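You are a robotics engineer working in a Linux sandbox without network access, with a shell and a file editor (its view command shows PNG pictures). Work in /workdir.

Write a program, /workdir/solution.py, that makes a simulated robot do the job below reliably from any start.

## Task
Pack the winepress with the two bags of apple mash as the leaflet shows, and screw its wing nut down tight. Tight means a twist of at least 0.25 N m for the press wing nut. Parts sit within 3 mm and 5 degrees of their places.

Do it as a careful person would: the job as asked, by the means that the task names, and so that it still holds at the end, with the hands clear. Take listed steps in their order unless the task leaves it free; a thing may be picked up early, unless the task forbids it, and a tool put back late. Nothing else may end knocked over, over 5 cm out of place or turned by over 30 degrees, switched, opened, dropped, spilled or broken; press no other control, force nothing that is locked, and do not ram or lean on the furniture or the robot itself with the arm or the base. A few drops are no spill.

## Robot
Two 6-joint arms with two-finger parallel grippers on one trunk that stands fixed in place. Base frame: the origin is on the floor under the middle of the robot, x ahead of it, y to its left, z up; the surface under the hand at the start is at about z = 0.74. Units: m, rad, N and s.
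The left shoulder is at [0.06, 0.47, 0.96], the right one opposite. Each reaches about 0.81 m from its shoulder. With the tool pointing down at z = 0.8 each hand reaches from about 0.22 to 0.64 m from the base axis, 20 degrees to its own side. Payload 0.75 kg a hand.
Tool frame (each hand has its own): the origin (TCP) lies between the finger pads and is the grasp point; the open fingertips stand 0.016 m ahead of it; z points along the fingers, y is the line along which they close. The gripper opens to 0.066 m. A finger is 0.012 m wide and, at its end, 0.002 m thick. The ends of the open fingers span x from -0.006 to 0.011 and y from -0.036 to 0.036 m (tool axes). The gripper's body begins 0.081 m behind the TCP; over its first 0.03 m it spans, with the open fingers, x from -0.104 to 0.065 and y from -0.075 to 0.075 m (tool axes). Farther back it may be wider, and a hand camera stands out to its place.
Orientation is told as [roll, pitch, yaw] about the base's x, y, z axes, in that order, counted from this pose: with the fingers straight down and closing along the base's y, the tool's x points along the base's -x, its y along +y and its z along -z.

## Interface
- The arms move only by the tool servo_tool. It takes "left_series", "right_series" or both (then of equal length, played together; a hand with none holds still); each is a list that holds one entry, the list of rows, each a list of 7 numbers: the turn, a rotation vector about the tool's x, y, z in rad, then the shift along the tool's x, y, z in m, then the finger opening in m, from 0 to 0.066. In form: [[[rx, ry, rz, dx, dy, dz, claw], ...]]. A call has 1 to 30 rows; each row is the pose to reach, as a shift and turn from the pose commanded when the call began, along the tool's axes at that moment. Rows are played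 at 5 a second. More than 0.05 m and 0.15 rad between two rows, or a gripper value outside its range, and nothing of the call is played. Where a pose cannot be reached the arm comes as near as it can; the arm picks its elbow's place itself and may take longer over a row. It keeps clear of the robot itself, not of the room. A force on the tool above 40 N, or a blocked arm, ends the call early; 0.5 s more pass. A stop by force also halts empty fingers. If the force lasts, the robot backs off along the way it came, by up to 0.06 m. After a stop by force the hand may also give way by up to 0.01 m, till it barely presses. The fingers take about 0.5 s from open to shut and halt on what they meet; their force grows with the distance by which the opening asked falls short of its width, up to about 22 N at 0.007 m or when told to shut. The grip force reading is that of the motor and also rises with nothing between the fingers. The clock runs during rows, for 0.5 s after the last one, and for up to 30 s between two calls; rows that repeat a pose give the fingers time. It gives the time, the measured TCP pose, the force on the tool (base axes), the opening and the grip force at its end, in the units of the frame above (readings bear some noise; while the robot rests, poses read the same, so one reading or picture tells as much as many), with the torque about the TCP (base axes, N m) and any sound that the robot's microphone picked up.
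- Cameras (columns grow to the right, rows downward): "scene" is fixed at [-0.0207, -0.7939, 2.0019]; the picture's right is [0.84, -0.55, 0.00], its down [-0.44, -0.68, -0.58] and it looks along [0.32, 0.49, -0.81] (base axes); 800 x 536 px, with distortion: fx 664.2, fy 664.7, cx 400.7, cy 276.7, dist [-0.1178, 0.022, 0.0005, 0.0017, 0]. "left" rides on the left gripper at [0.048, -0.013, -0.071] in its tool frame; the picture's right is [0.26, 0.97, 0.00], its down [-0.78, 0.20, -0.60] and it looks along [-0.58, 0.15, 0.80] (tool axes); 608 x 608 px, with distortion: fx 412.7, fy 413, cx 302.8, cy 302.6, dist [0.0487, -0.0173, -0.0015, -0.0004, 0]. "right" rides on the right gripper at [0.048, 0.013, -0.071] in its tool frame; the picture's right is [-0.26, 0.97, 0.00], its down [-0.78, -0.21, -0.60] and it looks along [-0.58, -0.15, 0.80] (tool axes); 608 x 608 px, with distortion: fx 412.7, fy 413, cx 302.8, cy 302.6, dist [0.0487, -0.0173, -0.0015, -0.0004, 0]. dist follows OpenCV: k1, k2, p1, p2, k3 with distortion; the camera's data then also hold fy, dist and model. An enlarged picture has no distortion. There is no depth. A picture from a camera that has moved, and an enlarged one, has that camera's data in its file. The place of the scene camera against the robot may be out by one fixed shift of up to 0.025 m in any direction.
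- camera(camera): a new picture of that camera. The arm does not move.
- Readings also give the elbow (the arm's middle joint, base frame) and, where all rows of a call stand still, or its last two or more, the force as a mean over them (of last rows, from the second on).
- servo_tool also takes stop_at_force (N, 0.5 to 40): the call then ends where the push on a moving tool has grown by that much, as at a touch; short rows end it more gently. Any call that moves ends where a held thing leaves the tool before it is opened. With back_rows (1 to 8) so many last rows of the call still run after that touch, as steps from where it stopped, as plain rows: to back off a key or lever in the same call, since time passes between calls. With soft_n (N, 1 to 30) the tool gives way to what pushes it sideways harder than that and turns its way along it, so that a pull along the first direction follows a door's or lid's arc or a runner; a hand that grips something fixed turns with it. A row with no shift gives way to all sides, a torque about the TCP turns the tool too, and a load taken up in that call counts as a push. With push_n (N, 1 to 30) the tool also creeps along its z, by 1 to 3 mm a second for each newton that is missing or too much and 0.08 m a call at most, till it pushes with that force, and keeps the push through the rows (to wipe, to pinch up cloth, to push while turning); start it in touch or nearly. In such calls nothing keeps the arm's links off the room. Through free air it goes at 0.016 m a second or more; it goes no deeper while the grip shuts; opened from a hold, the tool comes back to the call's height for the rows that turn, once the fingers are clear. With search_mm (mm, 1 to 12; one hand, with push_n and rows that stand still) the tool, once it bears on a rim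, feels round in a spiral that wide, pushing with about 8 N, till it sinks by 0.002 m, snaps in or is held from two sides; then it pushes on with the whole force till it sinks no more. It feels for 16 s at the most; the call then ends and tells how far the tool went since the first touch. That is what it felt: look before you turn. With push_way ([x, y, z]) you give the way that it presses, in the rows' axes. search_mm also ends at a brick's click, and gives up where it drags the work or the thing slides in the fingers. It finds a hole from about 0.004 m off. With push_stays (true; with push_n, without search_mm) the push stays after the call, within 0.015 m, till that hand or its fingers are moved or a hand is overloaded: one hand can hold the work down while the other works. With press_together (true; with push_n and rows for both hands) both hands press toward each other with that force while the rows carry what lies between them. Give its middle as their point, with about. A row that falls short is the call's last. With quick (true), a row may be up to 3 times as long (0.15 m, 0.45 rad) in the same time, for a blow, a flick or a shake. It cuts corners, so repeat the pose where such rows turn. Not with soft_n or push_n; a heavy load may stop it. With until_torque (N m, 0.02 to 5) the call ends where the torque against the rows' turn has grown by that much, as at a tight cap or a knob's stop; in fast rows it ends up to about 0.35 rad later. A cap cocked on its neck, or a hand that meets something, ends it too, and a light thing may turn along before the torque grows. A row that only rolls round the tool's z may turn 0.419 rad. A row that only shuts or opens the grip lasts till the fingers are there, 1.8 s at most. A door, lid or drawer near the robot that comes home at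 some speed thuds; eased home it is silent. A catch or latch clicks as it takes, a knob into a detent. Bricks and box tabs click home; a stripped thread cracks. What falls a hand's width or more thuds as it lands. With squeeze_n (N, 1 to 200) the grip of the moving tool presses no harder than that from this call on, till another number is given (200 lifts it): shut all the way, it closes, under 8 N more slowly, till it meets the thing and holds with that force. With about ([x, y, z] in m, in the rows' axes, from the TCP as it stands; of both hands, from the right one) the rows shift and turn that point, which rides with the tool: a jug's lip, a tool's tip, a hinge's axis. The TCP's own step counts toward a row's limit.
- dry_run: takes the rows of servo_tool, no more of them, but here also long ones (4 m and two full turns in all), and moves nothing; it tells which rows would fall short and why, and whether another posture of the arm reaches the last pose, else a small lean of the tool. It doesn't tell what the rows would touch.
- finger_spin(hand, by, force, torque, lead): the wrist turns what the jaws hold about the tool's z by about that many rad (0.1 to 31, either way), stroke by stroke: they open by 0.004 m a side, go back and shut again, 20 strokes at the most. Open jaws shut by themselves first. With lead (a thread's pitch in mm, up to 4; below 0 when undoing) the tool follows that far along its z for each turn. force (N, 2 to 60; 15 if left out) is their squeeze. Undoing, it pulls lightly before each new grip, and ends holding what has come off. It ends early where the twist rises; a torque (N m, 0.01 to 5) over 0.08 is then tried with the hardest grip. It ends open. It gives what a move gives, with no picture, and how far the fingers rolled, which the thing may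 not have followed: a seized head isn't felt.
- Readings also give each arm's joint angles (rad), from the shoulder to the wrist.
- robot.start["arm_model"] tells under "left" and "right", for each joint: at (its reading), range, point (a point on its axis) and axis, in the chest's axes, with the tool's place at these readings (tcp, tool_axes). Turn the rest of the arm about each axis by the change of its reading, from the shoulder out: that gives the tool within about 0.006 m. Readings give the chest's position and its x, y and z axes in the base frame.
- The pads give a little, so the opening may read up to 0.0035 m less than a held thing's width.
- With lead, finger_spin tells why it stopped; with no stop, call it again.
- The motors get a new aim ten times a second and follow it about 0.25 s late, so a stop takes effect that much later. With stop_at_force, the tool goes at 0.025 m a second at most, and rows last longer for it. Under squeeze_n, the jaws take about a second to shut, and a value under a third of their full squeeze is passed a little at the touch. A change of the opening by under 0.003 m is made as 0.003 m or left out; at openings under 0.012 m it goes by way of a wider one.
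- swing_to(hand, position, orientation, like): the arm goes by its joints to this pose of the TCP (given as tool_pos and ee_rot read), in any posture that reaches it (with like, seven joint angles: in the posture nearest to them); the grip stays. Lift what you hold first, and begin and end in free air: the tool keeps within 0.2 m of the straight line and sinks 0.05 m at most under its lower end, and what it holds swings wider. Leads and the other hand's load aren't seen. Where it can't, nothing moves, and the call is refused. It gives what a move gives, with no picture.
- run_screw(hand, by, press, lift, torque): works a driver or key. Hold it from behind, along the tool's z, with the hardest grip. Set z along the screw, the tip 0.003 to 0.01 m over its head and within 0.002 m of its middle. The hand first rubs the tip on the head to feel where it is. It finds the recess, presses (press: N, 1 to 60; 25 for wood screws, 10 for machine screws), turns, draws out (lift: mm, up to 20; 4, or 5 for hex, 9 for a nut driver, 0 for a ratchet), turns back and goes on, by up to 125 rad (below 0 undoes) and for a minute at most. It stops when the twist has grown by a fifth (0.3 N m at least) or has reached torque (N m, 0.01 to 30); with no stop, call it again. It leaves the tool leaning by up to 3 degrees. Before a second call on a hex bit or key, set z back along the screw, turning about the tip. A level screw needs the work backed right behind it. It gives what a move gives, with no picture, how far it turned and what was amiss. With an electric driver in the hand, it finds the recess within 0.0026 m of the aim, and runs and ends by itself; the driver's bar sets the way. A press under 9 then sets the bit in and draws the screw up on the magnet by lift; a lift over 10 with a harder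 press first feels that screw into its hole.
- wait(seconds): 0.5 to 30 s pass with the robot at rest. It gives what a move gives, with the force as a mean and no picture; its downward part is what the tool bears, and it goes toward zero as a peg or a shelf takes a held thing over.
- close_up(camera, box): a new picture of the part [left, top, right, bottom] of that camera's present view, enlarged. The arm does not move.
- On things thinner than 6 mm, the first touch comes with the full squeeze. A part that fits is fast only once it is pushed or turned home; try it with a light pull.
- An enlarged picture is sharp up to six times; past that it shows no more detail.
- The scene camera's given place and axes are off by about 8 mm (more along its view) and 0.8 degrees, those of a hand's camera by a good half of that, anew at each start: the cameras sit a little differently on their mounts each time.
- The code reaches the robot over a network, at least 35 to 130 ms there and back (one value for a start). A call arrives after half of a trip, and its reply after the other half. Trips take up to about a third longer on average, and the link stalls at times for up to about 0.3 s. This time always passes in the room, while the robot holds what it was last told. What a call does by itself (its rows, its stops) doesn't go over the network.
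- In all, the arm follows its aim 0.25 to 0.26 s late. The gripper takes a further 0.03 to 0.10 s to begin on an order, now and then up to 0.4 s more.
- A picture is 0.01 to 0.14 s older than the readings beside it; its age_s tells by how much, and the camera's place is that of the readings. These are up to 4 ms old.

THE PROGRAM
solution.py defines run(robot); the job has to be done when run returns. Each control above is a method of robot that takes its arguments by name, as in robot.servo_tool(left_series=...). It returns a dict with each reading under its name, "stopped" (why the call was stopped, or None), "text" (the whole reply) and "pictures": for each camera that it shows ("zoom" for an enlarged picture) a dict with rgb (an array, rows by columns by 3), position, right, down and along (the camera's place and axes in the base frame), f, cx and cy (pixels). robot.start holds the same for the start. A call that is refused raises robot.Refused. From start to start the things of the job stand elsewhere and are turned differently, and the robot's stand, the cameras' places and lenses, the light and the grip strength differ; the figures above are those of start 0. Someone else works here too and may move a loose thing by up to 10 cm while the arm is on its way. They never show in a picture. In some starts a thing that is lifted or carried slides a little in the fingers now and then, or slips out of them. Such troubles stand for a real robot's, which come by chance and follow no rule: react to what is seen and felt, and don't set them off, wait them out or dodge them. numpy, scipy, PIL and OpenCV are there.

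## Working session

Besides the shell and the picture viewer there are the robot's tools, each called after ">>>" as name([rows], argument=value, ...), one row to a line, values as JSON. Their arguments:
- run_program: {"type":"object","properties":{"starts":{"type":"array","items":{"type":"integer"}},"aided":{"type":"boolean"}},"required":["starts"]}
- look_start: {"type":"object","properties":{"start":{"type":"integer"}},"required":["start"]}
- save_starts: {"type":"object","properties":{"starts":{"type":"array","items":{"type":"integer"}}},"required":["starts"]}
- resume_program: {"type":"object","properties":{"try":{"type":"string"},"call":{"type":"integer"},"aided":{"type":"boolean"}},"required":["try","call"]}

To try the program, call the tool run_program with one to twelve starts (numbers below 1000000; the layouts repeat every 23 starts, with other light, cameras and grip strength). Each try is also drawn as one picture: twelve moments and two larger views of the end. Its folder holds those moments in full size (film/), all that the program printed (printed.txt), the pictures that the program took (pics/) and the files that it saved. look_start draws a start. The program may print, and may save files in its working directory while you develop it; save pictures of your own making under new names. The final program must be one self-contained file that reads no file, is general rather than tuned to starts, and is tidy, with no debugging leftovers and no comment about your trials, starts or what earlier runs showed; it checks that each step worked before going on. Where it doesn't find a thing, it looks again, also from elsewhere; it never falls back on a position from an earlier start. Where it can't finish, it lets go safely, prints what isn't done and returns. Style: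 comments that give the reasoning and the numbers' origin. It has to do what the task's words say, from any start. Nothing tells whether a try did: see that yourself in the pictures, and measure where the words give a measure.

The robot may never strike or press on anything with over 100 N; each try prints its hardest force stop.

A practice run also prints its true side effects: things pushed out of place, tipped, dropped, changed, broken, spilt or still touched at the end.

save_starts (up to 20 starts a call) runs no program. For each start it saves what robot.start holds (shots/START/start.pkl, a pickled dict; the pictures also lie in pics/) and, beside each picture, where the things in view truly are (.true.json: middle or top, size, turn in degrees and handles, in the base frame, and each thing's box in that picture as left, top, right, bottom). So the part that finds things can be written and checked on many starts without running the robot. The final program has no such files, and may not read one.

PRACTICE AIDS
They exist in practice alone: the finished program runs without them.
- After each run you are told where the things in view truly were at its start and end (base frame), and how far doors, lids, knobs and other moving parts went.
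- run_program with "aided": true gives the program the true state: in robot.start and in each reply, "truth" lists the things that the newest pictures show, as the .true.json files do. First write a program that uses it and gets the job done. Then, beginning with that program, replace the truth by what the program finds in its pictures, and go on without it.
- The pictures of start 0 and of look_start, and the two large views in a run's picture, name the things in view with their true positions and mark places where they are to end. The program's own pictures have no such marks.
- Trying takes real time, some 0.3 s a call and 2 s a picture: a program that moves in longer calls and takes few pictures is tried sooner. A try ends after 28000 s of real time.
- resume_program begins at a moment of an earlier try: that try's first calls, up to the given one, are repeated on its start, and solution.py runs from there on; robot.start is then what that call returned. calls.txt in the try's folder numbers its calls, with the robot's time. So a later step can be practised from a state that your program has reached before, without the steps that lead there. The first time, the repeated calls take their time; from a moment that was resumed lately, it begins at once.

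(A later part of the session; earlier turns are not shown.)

```bash
cd /workdir && ls -la src dev tools && wc -l src/*.py && cat src/80_job.py
```

```text
dev:
total 104624
drwxr-xr-x  2 agent agent      4096 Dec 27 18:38 .
drwxr-xr-x 11 agent agent      4096 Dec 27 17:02 ..
-rw-r--r--  1 agent agent      1548 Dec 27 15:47 armfit.py
-rw-r--r--  1 agent agent      3993 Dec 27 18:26 ba.py
-rw-r--r--  1 agent agent      1773 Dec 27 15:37 base0.py
-rw-r--r--  1 agent agent      1177 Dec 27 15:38 cam0.py
-rw-r--r--  1 agent agent      1856 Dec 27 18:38 cam_true.py
-rw-r--r--  1 agent agent   2128572 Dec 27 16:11 colours.pkl
-rw-r--r--  1 agent agent       296 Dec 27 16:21 env.py
-rw-r--r--  1 agent agent       189 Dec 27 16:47 exp_cal.py
-rw-r--r--  1 agent agent      2040 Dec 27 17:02 exp_nut.py
-rw-r--r--  1 agent agent      2147 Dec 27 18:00 exp_run.py
-rw-r--r--  1 agent agent       830 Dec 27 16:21 exp_tuck.py
-rw-r--r--  1 agent agent      1204 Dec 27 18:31 hist.py
-rw-r--r--  1 agent agent      9300 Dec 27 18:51 hook.py
-rw-r--r--  1 agent agent      2670 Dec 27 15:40 kin0.py
-rw-r--r--  1 agent agent       572 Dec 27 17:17 off.py
-rw-r--r--  1 agent agent     13132 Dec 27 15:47 par1.pkl
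-rw-r--r--  1 agent agent     13132 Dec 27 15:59 par2.pkl
-rw-r--r--  1 agent agent      2756 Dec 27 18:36 par3.pkl
-rw-r--r--  1 agent agent      2755 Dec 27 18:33 par3_old.pkl
-rw-r--r--  1 agent agent      3395 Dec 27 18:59 plan_dry.py
-rw-r--r--  1 agent agent       942 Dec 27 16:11 presses.pkl
-rw-r--r--  1 agent agent        39 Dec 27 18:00 resume.txt
-rw-r--r--  1 agent agent      3362 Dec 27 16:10 scenecams.pkl
-rw-r--r--  1 agent agent      3238 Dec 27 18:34 shapes_p.py
-rw-r--r--  1 agent agent      1557 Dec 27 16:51 survey_test.py
-rw-r--r--  1 agent agent       833 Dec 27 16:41 top.py
-rw-r--r--  1 agent agent      2196 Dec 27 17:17 util.py
-rw-r--r--  1 agent agent 104856982 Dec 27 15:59 views2.pkl

src:
total 140
drwxr-xr-x  2 agent agent  4096 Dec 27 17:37 .
drwxr-xr-x 11 agent agent  4096 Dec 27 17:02 ..
-rw-r--r--  1 agent agent  2097 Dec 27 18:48 10_math.py
-rw-r--r--  1 agent agent  5215 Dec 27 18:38 20_solid.py
-rw-r--r--  1 agent agent  5075 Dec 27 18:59 25_parts.py
-rw-r--r--  1 agent agent  5121 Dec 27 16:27 35_view.py
-rw-r--r--  1 agent agent 11919 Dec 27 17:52 40_fit.py
-rw-r--r--  1 agent agent  5539 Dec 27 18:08 45_search.py
-rw-r--r--  1 agent agent 12389 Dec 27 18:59 50_arm.py
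-rw-r--r--  1 agent agent  6404 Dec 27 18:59 55_kinds.py
-rw-r--r--  1 agent agent  8375 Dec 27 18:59 60_room.py
-rw-r--r--  1 agent agent 11638 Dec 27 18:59 65_plan.py
-rw-r--r--  1 agent agent 14452 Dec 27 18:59 70_bench.py
-rw-r--r--  1 agent agent  6531 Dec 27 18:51 75_crank.py
-rw-r--r--  1 agent agent 10626 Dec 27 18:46 80_job.py

tools:
total 28
drwxr-xr-x  2 agent agent 4096 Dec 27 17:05 .
drwxr-xr-x 11 agent agent 4096 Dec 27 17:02 ..
-rw-r--r--  1 agent agent  235 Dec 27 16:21 build.py
-rw-r--r--  1 agent agent  429 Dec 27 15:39 crops.py
-rw-r--r--  1 agent agent  399 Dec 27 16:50 ed.py
-rw-r--r--  1 agent agent  584 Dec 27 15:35 mont.py
-rwxr-xr-x  1 agent agent  194 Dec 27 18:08 show.sh
    86 src/10_math.py
   103 src/20_solid.py
    86 src/25_parts.py
    96 src/35_view.py
   210 src/40_fit.py
    88 src/45_search.py
   230 src/50_arm.py
   112 src/55_kinds.py
   142 src/60_room.py
   204 src/65_plan.py
   262 src/70_bench.py
   118 src/75_crank.py
   236 src/80_job.py
  1973 total


# ---------------------------------------------------------------- the job

def squared_up(lay, grasp):
    """How a part that lay so between the open fingers lies once they have shut on the site of this
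    grasp: centred between the pads and turned flat against them."""
    site, across = apply(lay @ grasp, PAD), lay[:3, :3] @ unit(grasp[:3, 1] * (1, 1, 0))
    return pose(site * (1, 0, 1), turn(np.cross(across, (0, 1, 0)))) @ pose(-site) @ lay


class Packer:
    """Brings the parts to their places, one at a time."""

    def __init__(self, bench):
        self.bench, self.steps, self.twist = bench, leaflet_steps(bench.press.pose), None
        self.planner = self.errand = None

    # -- one part

    def take(self, arm, thing, k):
        bench, kind = self.bench, thing.kind
        grasp, width = kind.grasps[k], kind.widths[k]

        def look():
            return bench.view_of_press(arm, thing) if thing.place else bench.look(arm, thing.middle)

        roomy = reach_gap(bench.room(arm, [thing]), kind, thing.pose, grasp, width + ROOMY) > 4 * MM
        arm.opening = min(width + (ROOMY if roomy else NARROW + 2 * MM), WIDE_OPEN)
        bench.travel(arm, arm.joints(backed(thing.pose @ grasp, LOOK)))
        views = []
        for ahead, across in ((32 * MM, 7), (0, 3)):
            views.append(look())
            bench.locate(thing, views, across)
            arm.slide_to(backed(thing.pose @ grasp, ahead), within=1.2 * MM)
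        bench.locate(thing, views + [look()], 2)
        if norm(step_of(inv(thing.pose @ grasp) @ arm.tool())[:3]) > 1.5 * MM:
            arm.slide_to(thing.pose @ grasp, within=1.2 * MM)
        arm.set_fingers(0)
        if not -8 * MM < arm.width - width < 3 * MM:
            raise Trouble(f"the fingers closed to {arm.width / MM:.0f} mm on the {kind.name}")
        arm.load, self.errand, thing.place = thing, thing.place, None
        arm.grip = arm.gripped = squared_up(inv(arm.tool()) @ thing.pose, grasp)
        arm.grip_seen = 0.85
        arm.slide_to(shifted(arm.tool(arm.goal), lift_of(kind) * UP), 0.2, within=6 * MM)
        if not bench.see_load(arm, bench.look(arm, thing.middle)):
            raise Trouble(f"the {kind.name} does not lie in the hand as it should")

    def guide(self, arm, target, within, looks):
        """Bring the held part to a pose, correcting by what the hand's camera sees there."""
        for _ in range(looks):
            arm.slide_to(target @ inv(arm.grip), 0.2, within=max(0.7 * within, 0.7 * MM))
            self.bench.see_load(arm, self.bench.view_of_press(arm))
            if offset(arm.load.shape, arm.load.pose, target) < within:
                return

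    def press_home(self, arm, target):
        """Lower the held part onto its seat. Where it is held up, circle with a light push till it sinks."""
        for radius in (0, 2 * MM, 3 * MM, 4 * MM):
            high = arm.load.pose[2, 3] - target[2, 3]
            if radius:
                angles = np.linspace(0, 4 * np.pi, 17)[1:]
                circle = np.c_[np.cos(angles), np.sin(angles), np.zeros(16)] * radius * np.sin(angles / 4)[:, None]
                tools = np.array([shifted(target @ inv(arm.grip), shift + max(high - 4 * MM, -MM) * UP) for shift in circle])
                arm.follow(arm.joints(tools), 0.04, free=False)
                high = (arm.tool() @ arm.grip)[2, 3] - target[2, 3]
            for _ in range(8):
                arm.slide_to(shifted(target, max(high - 5 * MM, -MM) * UP) @ inv(arm.grip), 0.15, free=False)
                before, high = high, (arm.tool() @ arm.grip)[2, 3] - target[2, 3]
                if before < 4 * MM or before - high < 2 * MM:
                    break
            self.bench.see_load(arm, self.bench.view_of_press(arm))
            if arm.load.pose[2, 3] - target[2, 3] < 4.5 * MM:
                return
        raise Trouble(f"the {arm.load.kind.name} does not go home")

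    def let_go(self, arm, spare):
        thing, arm.load = arm.load, None
        thing.expect(arm.tool() @ arm.grip)
        arm.set_fingers(arm.width + 2 * MM + spare)
        return thing

    def put(self, arm, place, turned_by):
        bench, kind, way = self.bench, place.kind, place.kind.way
        if self.errand is place:                # it was only lifted off its seat, to be set straight
            way = [(0, lift_of(kind)), way[-1]]
        else:
            bench.travel(arm, arm.joints(place.target(turned_by, *way[0]) @ inv(arm.grip)))
        self.errand = place
        bench.see_load(arm, bench.view_of_press(arm))
        for out, up in way[:-1]:
            self.guide(arm, place.target(turned_by, out, up), 2 * MM, 2)
        self.guide(arm, place.target(turned_by, *way[-1]), MM, 3)
        self.press_home(arm, place.target(turned_by))
        if kind is NUTS:                        # start it on its thread
            for twist in np.arange(1, 7) * 15 * DEG:
                tool = place.target(turned_by - twist, 0, -3 * MM) @ inv(arm.grip)
                if arm.line(tool) is None or arm.line(backed(tool, LOOK), tool) is None:
                    break
                arm.slide_to(tool, free=False)
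        thing = self.let_go(arm, NARROW)
        thing.place, thing.resting, views = place, False, []
        thing.times_put += 1
        for back in (30 * MM, 40 * MM):
            arm.slide_to(backed(arm.tool(arm.goal), back), 0.25)
            views.append(bench.view_of_press(arm, thing))
        bench.inspect(thing, views)

    def set_down(self, arm, at):
        bench, self.errand = self.bench, None
        bench.travel(arm, arm.joints(shifted(at, LIFT * UP) @ inv(arm.grip)))
        bench.see_load(arm, bench.look(arm, at[:3, 3]))
        arm.slide_to(shifted(at, 3 * MM * UP) @ inv(arm.grip), 0.2, within=2 * MM)
        arm.slide_to(shifted(at, -2 * MM * UP) @ inv(arm.grip), 0.15, free=False)
        thing = self.let_go(arm, ROOMY - 2 * MM)
        thing.expect(at)
        thing.times_set_down += 1
        arm.slide_to(backed(arm.tool(arm.goal), LOOK))
        bench.locate(thing, [bench.look(arm, thing.middle)], 4)

    def bring_one(self, places):
        bench, kind = self.bench, places[0].kind
        if not bench.undisturbed() or bench.missing(kind):
            self.look_round()
        if bench.missing(kind):
            bench.scout(kind)
        things = [t for t in bench.things if t.kind is kind and t.place in (None, *places)]
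        if not things:
            raise Trouble(f"no {kind.name} is in sight")
        self.planner = Planner(bench, things, places)
        arm, k, thing = self.planner.pick()
        bench.park(bench.other(arm))
        self.take(arm, thing, k)
        offer = self.planner.place(arm)
        if offer:
            self.put(arm, *offer)
        else:
            self.set_down(arm, self.planner.stopover(arm))

    # -- after a mishap

    def free_hand(self, arm):
        """Put down what the hand still holds, and draw it back."""
        bench = self.bench
        if not arm.anchored:
            arm.anchor()
        if arm.load:
            arm.set_fingers(0)
            if arm.width < 4 * MM:
                bench.things.remove(arm.load)
                arm.load = None
        if arm.load:
            raised = arm.line(shifted(arm.tool(), lift_of(arm.load.kind) * UP))
            if raised is not None:
                arm.follow(raised[1:], 0.2)
            bench.see_load(arm, bench.look(arm, arm.tool()[:3, 3]))
            self.set_down(arm, self.planner.stopover(arm))
        elif arm.tool()[2, 3] < TABLE + 0.27:
            if arm.width > 4 * MM:
                arm.set_fingers(max(arm.opening, arm.width + NARROW))
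            back = arm.line(backed(arm.tool(), 50 * MM))
            if back is not None:
                arm.follow(back[1:], 0.3)

    def look_round(self):
        for arm in self.bench.arms:
            self.bench.park(arm)
        self.bench.survey(self.bench.overview(sharp=True))

    def recover(self):
        for arm in self.bench.arms:
            if abs(arm.goal - arm.parked).max() > 0.1:
                self.free_hand(arm)
        self.look_round()

    def persist(self, action, done, tries):
        """Repeat an action till it is done, putting things in order after each mishap."""
        shaken = False
        for _ in range(tries):
            if not shaken and done():
                return
            try:
                self.recover() if shaken else action()
                shaken = False
            except Trouble as trouble:
                print(f"Trying again: {trouble}.")
                shaken = True
        if shaken or not done():
            raise Trouble("it did not work out after many tries")

    # -- the whole job

    def open_places(self, places):
        """Those that lack their part. One that sits off by more than the pictures' own error
        leaves of the tolerance is set straight; the more often it has been, the more is let pass."""
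        return [p for p in places if not any(t.place is p and t.resting and p.miss(t.pose) < 0.6 + 0.1 * t.times_put
                                             for t in self.bench.things)]

    def screw_down(self):
        self.twist = Crank(self.bench, next(t for t in self.bench.things if t.kind is NUTS)).screw_down()

    def pack(self):
        for places in self.steps:
            self.persist(lambda: self.bring_one(self.open_places(places)), lambda: not self.open_places(places), 16)
        self.persist(self.screw_down, lambda: self.twist, 8)

    def stand_back(self):
        for arm in self.bench.arms:
            try:
                if arm.load or not arm.anchored or not self.twist and abs(arm.goal - arm.parked).max() > 0.1:
                    self.free_hand(arm)
                self.bench.park(arm)
            except Trouble as trouble:
                print(f"Could not draw back: {trouble}.")

    def report(self):
        for places in self.steps[:-1]:
            for place in places:
                if not any(t.place is place and t.resting and place.miss(t.pose) < 1 for t in self.bench.things):
                    print(f"Not done: a {place.kind.name} is not in its place.")
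        print(f"The wing nut is tight, at about {self.twist:.2f} N m." if self.twist else "Not done: the wing nut is not tight.")


def run(robot):
    bench, packer = Bench(robot), None
    try:
        bench.set_up()
        packer = Packer(bench)
        packer.pack()
    except Trouble as trouble:
        print(f"Stopping: {trouble}.")
    if packer:
        packer.stand_back()
        packer.report()
    else:
        print("Not done: nothing has been packed.")
```

```bash
cd /workdir && cat src/70_bench.py
```

```text
# ---------------------------------------------------------------- knowing where everything is

def spread_of(across, up, tilt, yaw):
    return np.array([across * MM, across * MM, up * MM, tilt * DEG, tilt * DEG, yaw * DEG])


class Bench:
    """The work top as the program knows it. The press, where the scene camera first sees it, fixes
    the frame; each arm is then calibrated against the press."""

    def __init__(self, robot):
        self.robot, self.arms = robot, [Arm(robot, name) for name in ("left", "right")]
        self.scene = Node(stated_pose(robot.start["pictures"]["scene"]))
        self.fixtures, self.things, self.chance = [], [], np.random.default_rng(0)

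    def other(self, arm):
        return self.arms[arm is self.arms[0]]

    def bodies(self, without=()):
        return self.fixtures + [thing for thing in self.things if thing not in without]

    def room(self, arm, without=(), alone=True):
        return Room(arm, self.bodies([*without, arm.load]) + ([] if alone else self.other(arm).bodies()), self.area)

    # -- moving about

    def travel(self, arm, goal, berth=WIDE):
        arm.fix = np.eye(4)
        for q in self.room(arm, alone=False).route(goal, berth):
            arm.follow([q], 0.35 if arm.load else 0.8)

    def park(self, arm):
        if abs(arm.goal - arm.parked).max() > 0.1:
            self.travel(arm, arm.parked)

    def viewpoints(self, arm, spot, distances, berth):
        """Clear postures in which the hand's camera sees a spot, above the fingers in its picture."""
        count, chance = 1500, self.chance
        away = unit(chance.normal(0, 0.6, (count, 3)) + UP + unit(arm.base[:3, 3] - spot) * 0.6)
        right = unit(np.cross(away, chance.normal(size=(count, 3))))
        cameras = pose(spot + away * chance.uniform(*distances, (count, 1)),
                       np.stack([right, np.cross(right, away), -away], -1) @ about(0, -14 * DEG))
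        tools = cameras @ inv(arm.mount)
        q = arm.joints(tools)[(strain(arm, [tools, tools]) < 0.5) & (tools[:, 2, 2] < -0.4)][:120]
        return q[self.room(arm, alone=False).clearance(q, arm.opening, fine=False, far=berth + MM) > berth] if len(q) else q

    # -- pictures

    def overview(self, sharp=False):
        """The scene camera's view; a sharp one is pieced together from four enlarged quarters."""
        whole = self.robot.camera(camera="scene")["pictures"]["scene"]
        height, width = whole["rgb"].shape[:2]
        boxes = [[int(v) for v in (x * width, y * height, (x + 0.51) * width, (y + 0.51) * height)]
                 for x in (0, 0.49) for y in (0, 0.49)] if sharp else []
        view = stitched(whole, [self.robot.close_up(camera="scene", box=box)["pictures"]["zoom"] for box in boxes], self.scene)
        view.blockers = [body for arm in self.arms for body in arm.bodies()]
        view.gain = view.focal * MM / (self.scene.pose[2, 3] - TABLE) * 0.8
        return view

    def look(self, arm, spot):
        """The hand camera's view, from where the arm's model puts it."""
        view = View(self.robot.camera(camera=arm.name)["pictures"][arm.name], Node(arm.tool() @ arm.mount))
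        view.riders, view.blockers = arm.fingers(inv(arm.mount)), self.other(arm).bodies()
        view.gain = view.focal * MM / max(norm(spot - view.camera.pose[:3, 3]), 0.09)
        return view

    def locate(self, thing, views, across=6):
        """Fit a part and its loose neighbours to the hand's views. The arm's own error is taken up
        by the parts, so that they are right as seen from this hand."""
        near = [t for t in self.things if t is thing or not t.place and norm(t.middle - thing.middle) < 0.16]
        for t in near:
            t.expect(t.pose, spread_of(across, 1.3, 0.5, across))
        every = fit(views, self.bodies(), (2 * across, across, 2))
        for t in near:
            count, share = support(every, t)
            t.expect(t.pose if count > 25 and share > 0.55 else t.guess)
        count, share = support(every, thing)
        if count < 25 or share < 0.55:
            raise Trouble(f"the {thing.kind.name} is not where it was")

    def view_of_press(self, arm, doubtful=None):
        """The hand's view, its camera corrected against the press. The arm's model is good to about
        0.6 mm at the fingertips. The parts in the press may have been nudged, so they are fitted too."""
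        arm.fix = np.eye(4)
        view = self.look(arm, arm.tool()[:3, 3])
        view.camera.expect(view.camera.pose, spread_of(0.7, 0.7, 0.25, 0.25), pose(apply(arm.tool(), PAD)))
        seated = [t for t in self.things if t.place and t.resting and t is not doubtful]
        for t in seated:
            t.expect(t.pose, spread_of(1.2, 0.05, 0.05, 1))
        others = [Body(t.shape, arm.tool() @ arm.grip if t is arm.load else t.pose) for t in self.things if t not in seated]
        every = fit([view], self.fixtures + seated + others, (5, 2))
        for t in seated:
            count, share = support(every, t)
            t.expect(t.pose if count > 60 and share > 0.7 else t.guess)
        arm.fix = view.camera.pose @ inv(view.camera.guess)
        view.camera.expect(view.camera.pose)
        return view

    def see_load(self, arm, view):
        """Find how the held part lies in the hand. The pads fix it across the closing line, but it
        may slide along them and pivot. One picture tells its distance poorly, so it is expected
        where it was gripped, until it has plainly moved from there."""
        tool, load = arm.tool(), arm.load
        hiders = [Body(body.shape, body.pose) for body in self.bodies([load])]

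        def tried(start, slack, reaches):
            body = Body(load.shape, tool @ arm.gripped, rough=load.rough)
            body.expect(body.pose, np.array([slack * MM, 0.5 * MM, slack * MM, DEG, 1.5 * slack * DEG, 2 * DEG]), tool @ pose(PAD))
            body.pose = tool @ start
            count, share = support(fit([view], [body] + hiders, reaches), body)
            return share * min(count / 20, 1), inv(tool) @ body.pose

        share, grip = tried(arm.grip, 1.5, (4, 1.5))
        if share < arm.grip_seen - 0.1 or offset(load.shape, grip, arm.gripped) > 3 * MM:
            pivots = [pose(PAD) @ pose(rot=about(1, angle * DEG)) @ pose(-PAD) @ arm.grip for angle in (0, 10, -10)]
            other = max((tried(start, 5, (10, 5, 1.5)) for start in pivots), key=lambda result: result[0])
            if other[0] > max(share - 0.03, 0.5):
                share, grip = other
                arm.gripped = grip
        if share > 0.5:
            arm.grip, arm.grip_seen = grip, share
        load.expect(tool @ arm.grip)
        return share > 0.5

    def inspect(self, thing, views):
        """Fit a part that has been put in: once level on its seat, which gives the sharper answer,
        and once free. It rests on its seat unless the free fit matches clearly better."""
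        seated = flat(*thing.middle[:2], thing.place.frame[2, 3], yaw_of(thing.pose)) @ pose(-thing.shape.middle * (1, 1, 0))
        results = []
        for at, spread, bonus in ((seated, spread_of(3, 0.1, 0.1, 3), 0.1), (thing.pose, spread_of(3, 3, 3, 3), 0)):
            thing.expect(at, spread)
            results.append((support(fit(views, self.bodies(), (7, 3, 1.5)), thing)[1] + bonus, bonus > 0, thing.pose))
        share, level, at = max(results, key=lambda result: result[0])
        thing.expect(at)
        thing.resting = level
        if share < 0.6:
            raise Trouble(f"the {thing.kind.name} is not seen in its place")

    def undisturbed(self):
        """Whether the scene camera shows no bare table where a loose part should lie."""
        view = self.overview()
        green = colour_chances(view.rgb)[..., GREEN]
        for thing in (t for t in self.things if not t.place and t.kind is not PINS):
            pixels = view.project(apply(thing.pose, thing.shape.cloud(9 * MM)))
            pixels = pixels[view.inside(pixels)]
            pixels = pixels[trace([thing] + view.hiders, self.scene.pose[:3, 3], view.rays(pixels))[1] == 0].round().astype(int)
            if len(pixels) > 10 and green[pixels[:, 1], pixels[:, 0]].mean() > 0.55:
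                return False
        return True

    # -- at the start

    def set_up(self):
        for arm in self.arms:
            arm.anchor()
            arm.follow([arm.parked])
        view = self.overview(sharp=True)
        self.area = table_area(view)
        self.find_fixtures(view)
        self.survey(view)
        for arm in self.arms:
            self.see_fingers(arm)
            self.calibrate(arm)
            self.park(arm)

    def find_fixtures(self, view):
        evidence = Evidence(view, [], self.area)
        found = evidence.matches(PRESS, tries=3)
        if not found or found[0][0] < 0.3:
            raise Trouble("the press is not in sight")
        # Its three feet fit in three ways; the spout and the rib tell which is right.
        options = [Body(PRESS, found[0][1] @ flat(yaw=yaw), spread_of(8, 0.01, 0.01, 8), 0.3 * MM) for yaw in (0, 120 * DEG, -120 * DEG)]
        self.press = max(options, key=lambda body: np.prod(support(fit([view], [body], (12, 6, 4)), body)))
        self.press.expect(self.press.pose)
        evidence.account_for([self.press])
        self.fixtures = [self.press] + [Body(LEAFLET, at) for _, at in evidence.matches(LEAFLET, tries=3)[:1]]

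    def missing(self, kind):
        return kind.count - sum(thing.kind is kind for thing in self.things)

    def search(self, view):
        """Add the missing parts that this view shows. The surest go first, and what they account
        for is no longer mistaken for a piece of their neighbours in the second round."""
        for least in (0.45, 0.3):
            evidence, found = Evidence(view, self.bodies(), self.area), []
            hiders = [Body(body.shape, body.pose) for body in self.bodies()]
            for kind in filter(self.missing, KINDS):
                shape = FULL_HOLDER if kind is HOLDERS else kind.shape
                for score, at in evidence.matches(shape, kind.period)[:kind.count + 3]:
                    body = Body(shape, at, spread_of(5, 0.01, 0.01, 6), kind.rough)
                    count, share = support(fit([view], [body] + hiders, (8, 4)), body)
                    found += [(score * share, kind, body.pose)] if share > 0.7 and count > 12 else []
            for merit, kind, at in sorted(found, key=lambda match: -match[0] * match[1].shape.radius ** 0.5):
                points = apply(at, kind.shape.cloud(9 * MM))[:, None].astype(np.float32)
                if merit > least and self.missing(kind) and (gaps_to(points, self.bodies(), MM) < 0).mean() < 0.1:
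                    self.things.append(Thing(kind, at))

    def survey(self, view):
        self.things = [thing for thing in self.things if thing.place]
        self.search(view)
        holders = [thing for thing in self.things if thing.kind is HOLDERS]
        pins = [Thing(PINS, holder.pose @ hole) for holder in holders for hole in HOLES]
        pins.sort(key=lambda pin: -support(fit([view], self.bodies() + [pin], (3,)), pin)[1])
        self.things += pins[:self.missing(PINS)]

    def scout(self, kind):
        """Look for a missing part with the hands' cameras, all round the press."""
        for radius in (0.16, 0.33):
            for angle in np.arange(8) * 45 * DEG:
                spot = apply(self.press.pose, about(2, angle) @ (radius, 0, 0))
                arm = self.arms[int(spot[1] < 0)]
                options = self.viewpoints(arm, spot, (0.28, 0.4), 0.06) if spot[0] > self.area[0] else []
                if len(options):
                    self.park(self.other(arm))
                    self.travel(arm, options[arm.tool(options)[:, 2, 2].argmin()])
                    self.search(self.look(arm, spot))
                if not self.missing(kind):
                    return

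    def see_fingers(self, arm):
        """Where the camera sits on the hand, from how it sees the fingertips at two openings."""
        for opening in (0.024, WIDE_OPEN):
            arm.set_fingers(opening)
            view = self.look(arm, arm.tool()[:3, 3])
            tool = arm.tool()
            tips = arm.fingers(tool, FINGER_TIPS, rough=0.3 * MM)
            view.riders, view.blockers = [], arm.fingers(tool, FINGER_ROOTS)
            results = []
            for depth in (0, 8 * MM, -8 * MM):
                view.camera.expect(tool @ arm.mount @ flat(z=depth), spread_of(7, 7, 0.7, 0.7))
                _, share = support(fit([view], tips, (14, 8, 4, 1.5)), *tips)
                results.append((share, inv(tool) @ view.camera.pose, view.camera.information))
            share, mount, information = max(results, key=lambda result: result[0])
            if share > 0.7:
                arm.sightings.append((None, mount, information))
                arm.calibrate()

    def calibrate(self, arm):
        """Look at the press from postures that differ as much as may be. Until the first looks
        have told otherwise, the hand may be 6 degrees and several centimetres from its readings."""
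        postures = []
        for _ in range(14):
            rough = len(postures) < 2
            berth = (0.09, 0.06, 0.04)[min(len(postures), 2)]
            spot = apply(self.press.pose, (0, 0, 0.07))
            options = self.viewpoints(arm, spot, (0.3, 0.45) if rough else (0.22, 0.4), berth)
            novelty = norm((options[:, None] - np.array(postures or [arm.goal])) * (2, 2, 2, 1, 1, 0.3)).min(1)
            self.travel(arm, options[novelty.argmax() if postures else novelty.argsort()[self.chance.integers(5)]], berth)
            view = self.look(arm, spot)
            view.camera.expect(view.camera.pose, spread_of(*((30, 30, 6, 6) if rough else (10, 10, 2, 2))))
            align(view, self.bodies(), (14 if rough else 5) * DEG, (10 if rough else 3) * DEG)
            view.blockers += [Body(thing.shape, thing.pose) for thing in self.things]
            count, share = support(fit([view], self.fixtures, (25, 12, 5, 2)), self.press)
            if count > 100 and share > 0.55:
                arm.sightings.append((arm.q, view.camera.pose, view.camera.information))
                arm.calibrate()
                postures.append(arm.q)
                if len(postures) == 7:
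                    return
        raise Trouble(f"the {arm.name} hand's camera does not make out the press")
```

```bash
cd /workdir && cat src/55_kinds.py src/65_plan.py
```

```text
# ---------------------------------------------------------------- how each part is held and where it goes

PAD = np.array([3.7, 0, 8]) * MM    # middle of the fingertips' gripping faces, in the tool's axes
DOWN = np.diag([-1.0, 1.0, -1.0])   # the tool's axes when it points down and closes along y


LEANS = np.r_[0, 10, -10, np.arange(20, 181, 8), -np.arange(20, 180, 8)]
ALONG_X, ALONG_Y, ALONG_Z = about(2, np.pi / 2), np.eye(3), about(0, np.pi / 2)     # ways for the fingers to close


class Kind:
    """A sort of part. `sites` are the places to pinch it: point and width in mm, way of closing
    and a cost; `spare` ones serve only when it has fallen over. At each site the hand may lean
    about the closing line, which clears the spindle and lengthens the reach, and face either way.
    `way` leads into the part's place: (outwards, upwards) in mm. `period` is the turn after which
    it looks alike."""

    def __init__(self, name, shape, count, period, sites=(), spare=(), way=(), rough=0.3 * MM):
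        self.name, self.shape, self.count, self.period, self.rough = name, shape, count, period, rough
        self.way, rows = np.array(way) * MM, []
        for index, (point, width, axes, cost) in enumerate([*sites, *spare]):
            # Tipping the closing line as well makes the part turn as it is gripped: a last resort.
            for roll in (0,) if cost else (0, 14, -14, 25, -25, 34, -34):
                for lean in LEANS[abs(LEANS) <= 60] if roll else LEANS:
                    for flip in (0, np.pi):
                        rot = axes @ about(0, roll * DEG) @ about(1, lean * DEG) @ DOWN @ about(2, flip)
                        rows.append((pose((point + abs(roll) / 8 * UP) * MM, rot) @ pose(-PAD), axes[:, 1] * np.cos(flip),
                                     (width + abs(roll) / 4) * MM, cost + (4 + abs(roll) / 5 if roll else 0),
                                     index < len(sites) and abs(lean) <= 60, roll == 0))
        if rows:
            self.grasps, self.normals, self.widths, self.costs, self.usual, self.true = map(np.array, zip(*rows))


def bag_site(along, height):
    back = np.sqrt(53 ** 2 - max(abs(along) - 5, 0) ** 2)
    return ((9 + back) / 2, along, height), back - 9, ALONG_X, abs(along) / 20 + abs(height - 50) / 20


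def stave_site(angle, height, cost, thickness=9.9):
    return about(2, angle) @ (57.3 + thickness / 2, 0, height), thickness, about(2, angle) @ ALONG_X, cost


BAGS = Kind("bag", BAG, 2, 2 * np.pi, [bag_site(y, z) for y in (0, 16, -16, 21, -21) for z in (50, 56)],
            [bag_site(y, z) for y in (0, 21, -21) for z in (14, 34)], [(14, 40), (7, 5), (0, 3)], rough=0.9 * MM)
# The fingers take a stave's top, where they stay above the bag and the outer one bears on the hoop.
BASKETS = Kind("basket half", BASKET, 2, 2 * np.pi, [stave_site(a, 86, round(abs(a) - 0.19, 1) * 1.5) for a in STAVES[1:-1]],
               [stave_site(a, 8, 1 + abs(a), 7.7) for a in STAVES] + [stave_site(a, z, 2, 7.7) for a in STAVES[::7] for z in (42, 52)],
               [(9, 95), (9, 20), (0, 3)])
PINS = Kind("pin", PIN, 2, np.pi, [((0, 0, 13), 8, ALONG_Y, 0), ((0, 0, 12), 32, ALONG_X, 0.3)],
            [((0, y, 9), 32, ALONG_X, 1) for y in (5, -5)], [(0, 42), (0, 27)])
BOARDS = Kind("board", BOARD, 2, 2 * np.pi, [((28.3, y, 24.5), 17.7, ALONG_X, abs(y) / 25) for y in (0, 12, -12, 22, -22)],
              [((32, 0, 6), 46, ALONG_X, 1)] + [((x, y, 7), 14, ALONG_Z, 1) for x, y in ((48, 0), (10, 26), (10, -26))],
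              [(14, 30), (0, 17), (0, 3)])
BLOCKS = Kind("block", BLOCK, 4, np.pi, [((x, 0, 14), 24, ALONG_Y, (x / 22) ** 2) for x in (0, 14, -14, 22, -22, 33, -33)],
              [((x, y, 11), 22, ALONG_Z, 0.5) for x in (22, -22, 32, -32) for y in (2, -2)], [(8, 25), (0, 3)])
NUTS = Kind("wing nut", NUT, 1, np.pi, [((0, 0, 22), 31.2, about(2, a * DEG), abs(a) / 30) for a in (0, 15, -15, 30, -30)],
            [((x, 0, 22), 10.8, ALONG_Y, 3) for x in (42, -42)], [(0, 28), (0, 11)])
HOLDERS = Kind("pin holder", HOLDER, 1, np.pi)
KINDS = (BAGS, BASKETS, BOARDS, BLOCKS, NUTS, HOLDERS)


class Thing(Body):
    """A loose part; `place` is the place in the press that it has been put to, if any. One that
    has turned up somewhere new is in doubt till a hand's camera has shown how it lies."""

    def __init__(self, kind, at):
        super().__init__(kind.shape, at, rough=kind.rough)
        self.kind, self.place, self.in_doubt = kind, None, False
        self.resting, self.times_put, self.times_moved = False, 0, 0

    @property
    def middle(self):
        return apply(self.pose, self.shape.middle)

    @property
    def upright(self):
        return self.pose[2, 2] > np.cos(12 * DEG)


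class Place:
    """Where a part belongs: a frame whose x points away from the spindle, and the turns about
    its z at which the part is right."""

    def __init__(self, kind, frame, turns=(0,)):
        self.kind, self.frame, self.turns = kind, frame, np.array(turns, float)

    def target(self, turned_by, out=0.0, up=0.0):
        return self.frame @ flat(out, 0, up, turned_by)

    def nearest_turn(self, at):
        return self.turns[abs(wrap(self.turns - yaw_of(inv(self.frame) @ at))).argmin()]

    def miss(self, at):
        """How far a part at this pose is from the place, as a share of the 3 mm and 5 degrees allowed.
        The nut needs no such check: the spindle centres it."""
        target, middle = self.target(self.nearest_turn(at)), self.kind.shape.middle
        turned_by = norm(turn_of((inv(target) @ at)[:3, :3]))
        return (self.kind is not NUTS) * max(norm(apply(at, middle) - apply(target, middle)) / (3 * MM), turned_by / (5 * DEG))


def leaflet_steps(press):
    """The places, step by step as the leaflet has them. The heights are those of the parts piled
    up: platform 64, bags 68, boards 30, blocks 22; the baskets stand on the tray's floor."""
    def pair(kind, out, height, angle=0.0, turns=(0,)):
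        return [Place(kind, press @ flat(yaw=angle + half) @ flat(out * MM, 0, height * MM), turns) for half in (0, np.pi)]

    across = (np.pi / 2, -np.pi / 2)
    return [pair(BAGS, 0, 64), pair(BASKETS, 0, 56), pair(PINS, SOCKET[1], 146, np.pi / 2, across), pair(BOARDS, 0, 132),
            pair(BLOCKS, 28, 162, np.pi / 2, across), pair(BLOCKS, 28, 184, 0, across),
            [Place(NUTS, press @ flat(z=217 * MM), np.arange(24) * 15 * DEG)]]


# ---------------------------------------------------------------- choosing grasps

LOOK = 70 * MM                      # the hand looks at a part from this far back along its fingers
LIFT = 18 * MM
ROOMY, NARROW = 14 * MM, 5 * MM     # how much wider than a part the fingers open, with and without room


def backed(tools, by):
    return tools @ flat(z=-by)


def strain(arm, tools, reserve=0.0):
    """What it costs the arm to take up all of these poses [pose, grasp]: nothing well inside its
    range, more with a nearly straight elbow or wrist, where friction tells most, and inf beyond."""
    q = arm.joints(np.array(tools))
    cost = (np.maximum(1.1 - q[..., 2], 0) / 0.4) ** 2 + (np.maximum(0.6 - q[..., 4], 0) / 0.35) ** 2
    cost += (np.maximum(0.8 - q[..., 2], 0) / 0.12) ** 2
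    cost += (np.maximum(abs(q[..., 5]) - 2.6, 0) / 0.3) ** 2 + (np.maximum(q[..., 4] - 1.8, 0) / 0.3) ** 2
    steady = abs(np.diff(q, axis=0)).max(-1).max(0) < 1.5
    return np.where(reachable(q, reserve).all(0) & steady, cost.max(0), np.inf)


def tightness(gap):
    return np.inf if gap < 0 else 4 * max(1 - gap / (5 * MM), 0) ** 2 + 6 * (gap < SNUG)


def lift_of(kind):
    return LIFT + (24 * MM if kind is PINS else 0)      # a pin's prongs have to leave their holes


def leaning(tools, most):
    """What it costs that the hand leans: its camera then sees less, and the part pivots sooner."""
    lean = np.arccos(np.clip(-tools[..., 2, 2], -1, 1))
    return np.where(lean < most, 0.7 * (lean / (40 * DEG)) ** 2, np.inf)


def pick_strain(arm, kind, tools):
    return strain(arm, [backed(tools, LOOK), tools, shifted(tools, lift_of(kind) * UP)]) + leaning(tools, 90 * DEG)


def place_strain(arm, place, turned_by, grasps, reserve=0.0):
    tools = [place.target(turned_by, out, up) @ grasps for out, up in (*place.kind.way, (0, 0))]
    twists = (15 * DEG, 30 * DEG, 45 * DEG) if place.kind is NUTS else ()       # to start its thread
    tools += [place.target(turned_by - twist) @ grasps for twist in twists]
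    return strain(arm, tools + [backed(tools[-1], LOOK)], reserve) + leaning(tools[0], (62 + 12 * reserve) * DEG)


def reach_gap(room, kind, at, grasp, opening):
    """The least gap as open fingers go to or come from a part at this pose."""
    q = room.arm.joints(np.array([backed(at @ grasp, by) for by in (0, 0.012, 0.03, 0.05, LOOK)]))
    return room.clearance(q, min(opening, WIDE_OPEN), between_fingers=[Body(kind.shape, at)], far=6 * MM).min()


def place_gap(room, place, turned_by, grasp, width):
    kind = place.kind
    tools = np.array([place.target(turned_by, out, up) @ grasp for out, up in (*kind.way, (0, 0))])
    gap = room.clearance(between(room.arm.joints(tools), 0.04), width, far=6 * MM).min()
    return gap if gap < -2 * MM else min(gap, reach_gap(room, kind, place.target(turned_by), grasp, width + NARROW))


def cheapest(offers, surcharge, tries=150):
    """The (cost, offer) with the least sum of its known cost and a surcharge that is slow to work out."""
    best = np.inf, None
    for cost, *offer in sorted(offers, key=lambda o: o[0])[:tries]:
        if cost >= best[0]:
            break
        best = min(best, (cost + surcharge(*offer), offer), key=lambda b: b[0])
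    return best


class Planner:
    """Weighs the ways of bringing one of some things to one of some places."""

    def __init__(self, bench, things, places):
        self.bench, self.things, self.places, self.kind = bench, things, places, places[0].kind
        self.place_cost, self.pick_cost = lru_cache(None)(self.place_cost), lru_cache(None)(self.pick_cost)
        # For each arm and grasp that can serve a place: (cost, arm, grasp's number, place, turn).
        self.endings = []
        for arm in bench.arms:
            for place in places:
                for turned_by in place.turns:
                    costs = self.kind.costs + place_strain(arm, place, turned_by, self.kind.grasps)
                    self.endings += [(costs[k], arm, k, place, turned_by) for k in np.flatnonzero((costs < np.inf) & self.kind.true)]

    def place_cost(self, arm, k, place, turned_by):
        room = self.bench.room(arm, [t for t in self.things if t.place is place or t is arm.load])
        return tightness(place_gap(room, place, turned_by, self.kind.grasps[k], self.kind.widths[k]))

    def pick_cost(self, arm, k, thing):
        room, kind = self.bench.room(arm, [thing]), self.kind
        return tightness(reach_gap(room, kind, thing.pose, kind.grasps[k], kind.widths[k] + NARROW + 2 * MM))

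    def pick(self):
        """(arm, grasp's number, thing): for one move if that is cheap, else for the first of two,
        between which the part is set down nearer to the press or changes hands."""
        kind = self.kind
        strains = {(arm, thing): np.where(kind.usual | (not thing.upright), pick_strain(arm, kind, thing.pose @ kind.grasps), np.inf)
                   for arm in self.bench.arms for thing in self.things}
        taken = {thing.place for thing in self.things}
        offers = [(cost + 0.5 * strains[arm, thing][k], arm, k, thing, place, turned_by)
                  for cost, arm, k, place, turned_by in self.endings for thing in self.things
                  if thing.place is place or place not in taken]

        def surcharge(arm, k, thing, place, turned_by):
            cost = self.place_cost(arm, k, place, turned_by)
            return cost if cost == np.inf else cost + self.pick_cost(arm, k, thing)

        cost, offer = cheapest(offers, surcharge, tries=400)
        if offer and (cost < 12 or offer[2].times_moved):
            return offer[:3]
        offers = [(kind.costs[k] + 0.5 * costs[k], arm, k, thing)
                  for (arm, thing), costs in strains.items() for k in np.flatnonzero(costs < np.inf)]
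        cost, offer = cheapest(offers, self.pick_cost, tries=400)
        if offer is None:
            raise Trouble(f"no grasp reaches a {kind.name}")
        return offer

    def place(self, arm):
        """(place, turn) for the part as it now lies in the hand, or None."""
        grasp, room = inv(arm.grip), self.bench.room(arm, [arm.load])
        taken = {thing.place for thing in self.things if thing is not arm.load}
        offers = [(place_strain(arm, place, turned_by, grasp[None], 0.6)[0], place, turned_by)
                  for place in self.places if place not in taken for turned_by in place.turns]
        return cheapest(offers, lambda place, turned_by: tightness(place_gap(room, place, turned_by, grasp, arm.width) + 2 * MM))[1]

    def free_spots(self, arm, attitude):
        """Poses on the table, with their costs, at which this hand can set its load down in that attitude."""
        kind, area = self.kind, self.bench.area
        x, y, yaw = (v.ravel() for v in np.meshgrid(np.arange(area[0] + 0.04, 0.66, 0.02), np.arange(-0.45, 0.45, 0.02),
                                                    np.arange(24) * 15 * DEG))
        corners = kind.shape.corners @ attitude.T
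        foot = np.r_[(attitude @ kind.shape.middle)[:2], corners[:, 2].min()]
        poses = pose(np.c_[x, y, np.full(x.size, TABLE)], about(2, yaw)) @ pose(-foot, attitude)
        costs = pick_strain(arm, kind, poses @ inv(arm.grip))
        costs += 2 * norm(poses[:, :2, 3] - arm.load.pose[:2, 3]) + 3 * norm(poses[:, :2, 3] - self.bench.press.pose[:2, 3])
        poses, costs = poses[costs < np.inf], costs[costs < np.inf]
        for points in (kind.shape.cloud(30 * MM)[::4], kind.shape.cloud(14 * MM)):
            spread = carry(poses, points)
            free = (spread[..., 0].min(1) > area[0] + 0.02) & (gaps_to(spread, self.bench.bodies([arm.load]), 0.012) > 0.01)
            poses, costs = poses[free], costs[free]
        # There has to be room above too: under the dish a part would fit, but not the hand.
        roomy = norm(carry(poses, kind.shape.middle[None])[:, 0, :2] - self.bench.press.pose[:2, 3]) > 0.13
        return poses[roomy], costs[roomy]

    def stopover(self, arm, attitude=np.eye(3)):
        """A free spot where the held part can be set down and taken up again for its place. Failing
        that, the one most easily reached, from where it can be moved on once more; or None."""
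        kind, room, (poses, down) = self.kind, self.bench.room(arm), self.free_spots(arm, attitude)

        @lru_cache(None)
        def set_down(n):
            return tightness(reach_gap(room, kind, poses[n], inv(arm.grip), arm.width + ROOMY))

        def surcharge(n, taker, k):
            if set_down(n) == np.inf:
                return np.inf
            opening = kind.widths[k] + ROOMY
            return set_down(n) + tightness(reach_gap(self.bench.room(taker, [arm.load]), kind, poses[n], kind.grasps[k], opening))

        onward, served = [], 0
        for cost, taker, k, place, turned_by in sorted(self.endings, key=lambda ending: ending[0]):
            if served == 20 or not kind.usual[k] or not len(poses):
                continue
            costs = cost + down + pick_strain(taker, kind, poses @ kind.grasps[k])
            if (costs < np.inf).any() and self.place_cost(taker, k, place, turned_by) < np.inf:
                costs += self.place_cost(taker, k, place, turned_by)
                onward += [(costs[n], n, taker, k) for n in np.argsort(costs)[:120:4] if costs[n] < np.inf]
                served += 1
        nearer = [(down[n], n) for n in np.argsort(down)[::7]]
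        offer = cheapest(onward, surcharge, tries=400)[1] or cheapest(nearer, set_down, tries=400)[1]
        return offer and poses[offer[0]]

    def meeting(self, giver):
        """(pose in mid-air, grasp's number) for the other hand to take the part over, or None.
        Best is a grasp with which it can go on to a place; else one with which it can stand it up."""
        kind, taker, chance = self.kind, self.bench.other(giver), np.random.default_rng(0)
        spots = chance.uniform((0.24, -0.12, TABLE + 0.16), (0.5, 0.12, TABLE + 0.5), (12000, 3))
        given = pose(spots, Rotation.from_quat(chance.normal(size=(len(spots), 4))).as_matrix())
        giving = strain(giver, [given, backed(given, LOOK)]) + 5 * (spots[:, 2] - TABLE)
        given, giving = given[giving < np.inf], giving[giving < np.inf]
        poses, onward = given @ giver.grip, np.where(kind.usual & kind.true, kind.costs + 12, np.inf)
        for cost, arm, k, place, turned_by in sorted(self.endings, key=lambda ending: ending[0])[:300]:
            if arm is taker and kind.usual[k]:
                onward[k] = min(onward[k], cost + self.place_cost(arm, k, place, turned_by))
        onward += leaning(kind.grasps, 90 * DEG)

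        def surcharge(n, k):
            cost = 0
            for arm, grasp, width, other, tool in ((taker, kind.grasps[k], kind.widths[k], giver, given[n]),
                                                   (giver, inv(giver.grip), giver.width, taker, poses[n] @ kind.grasps[k])):
                hand = other.bodies(other.joints(tool), kind.widths[k] if other is taker else None)
                room = Room(arm, self.bench.bodies([giver.load]) + hand, self.bench.area)
                cost += 2 * tightness(reach_gap(room, kind, poses[n], grasp, width + NARROW + 2 * MM) - MM)
            return cost

        offers = []
        for k in np.flatnonzero(onward < np.inf):
            taken = poses @ kind.grasps[k]
            costs = onward[k] + giving + strain(taker, [backed(taken, LOOK), taken])
            offers += [(costs[n], n, k) for n in np.argsort(costs)[:9:4] if costs[n] < np.inf]
        offer = cheapest(offers, surcharge, tries=600)[1]
        return offer and (poses[offer[0]], offer[1])
```

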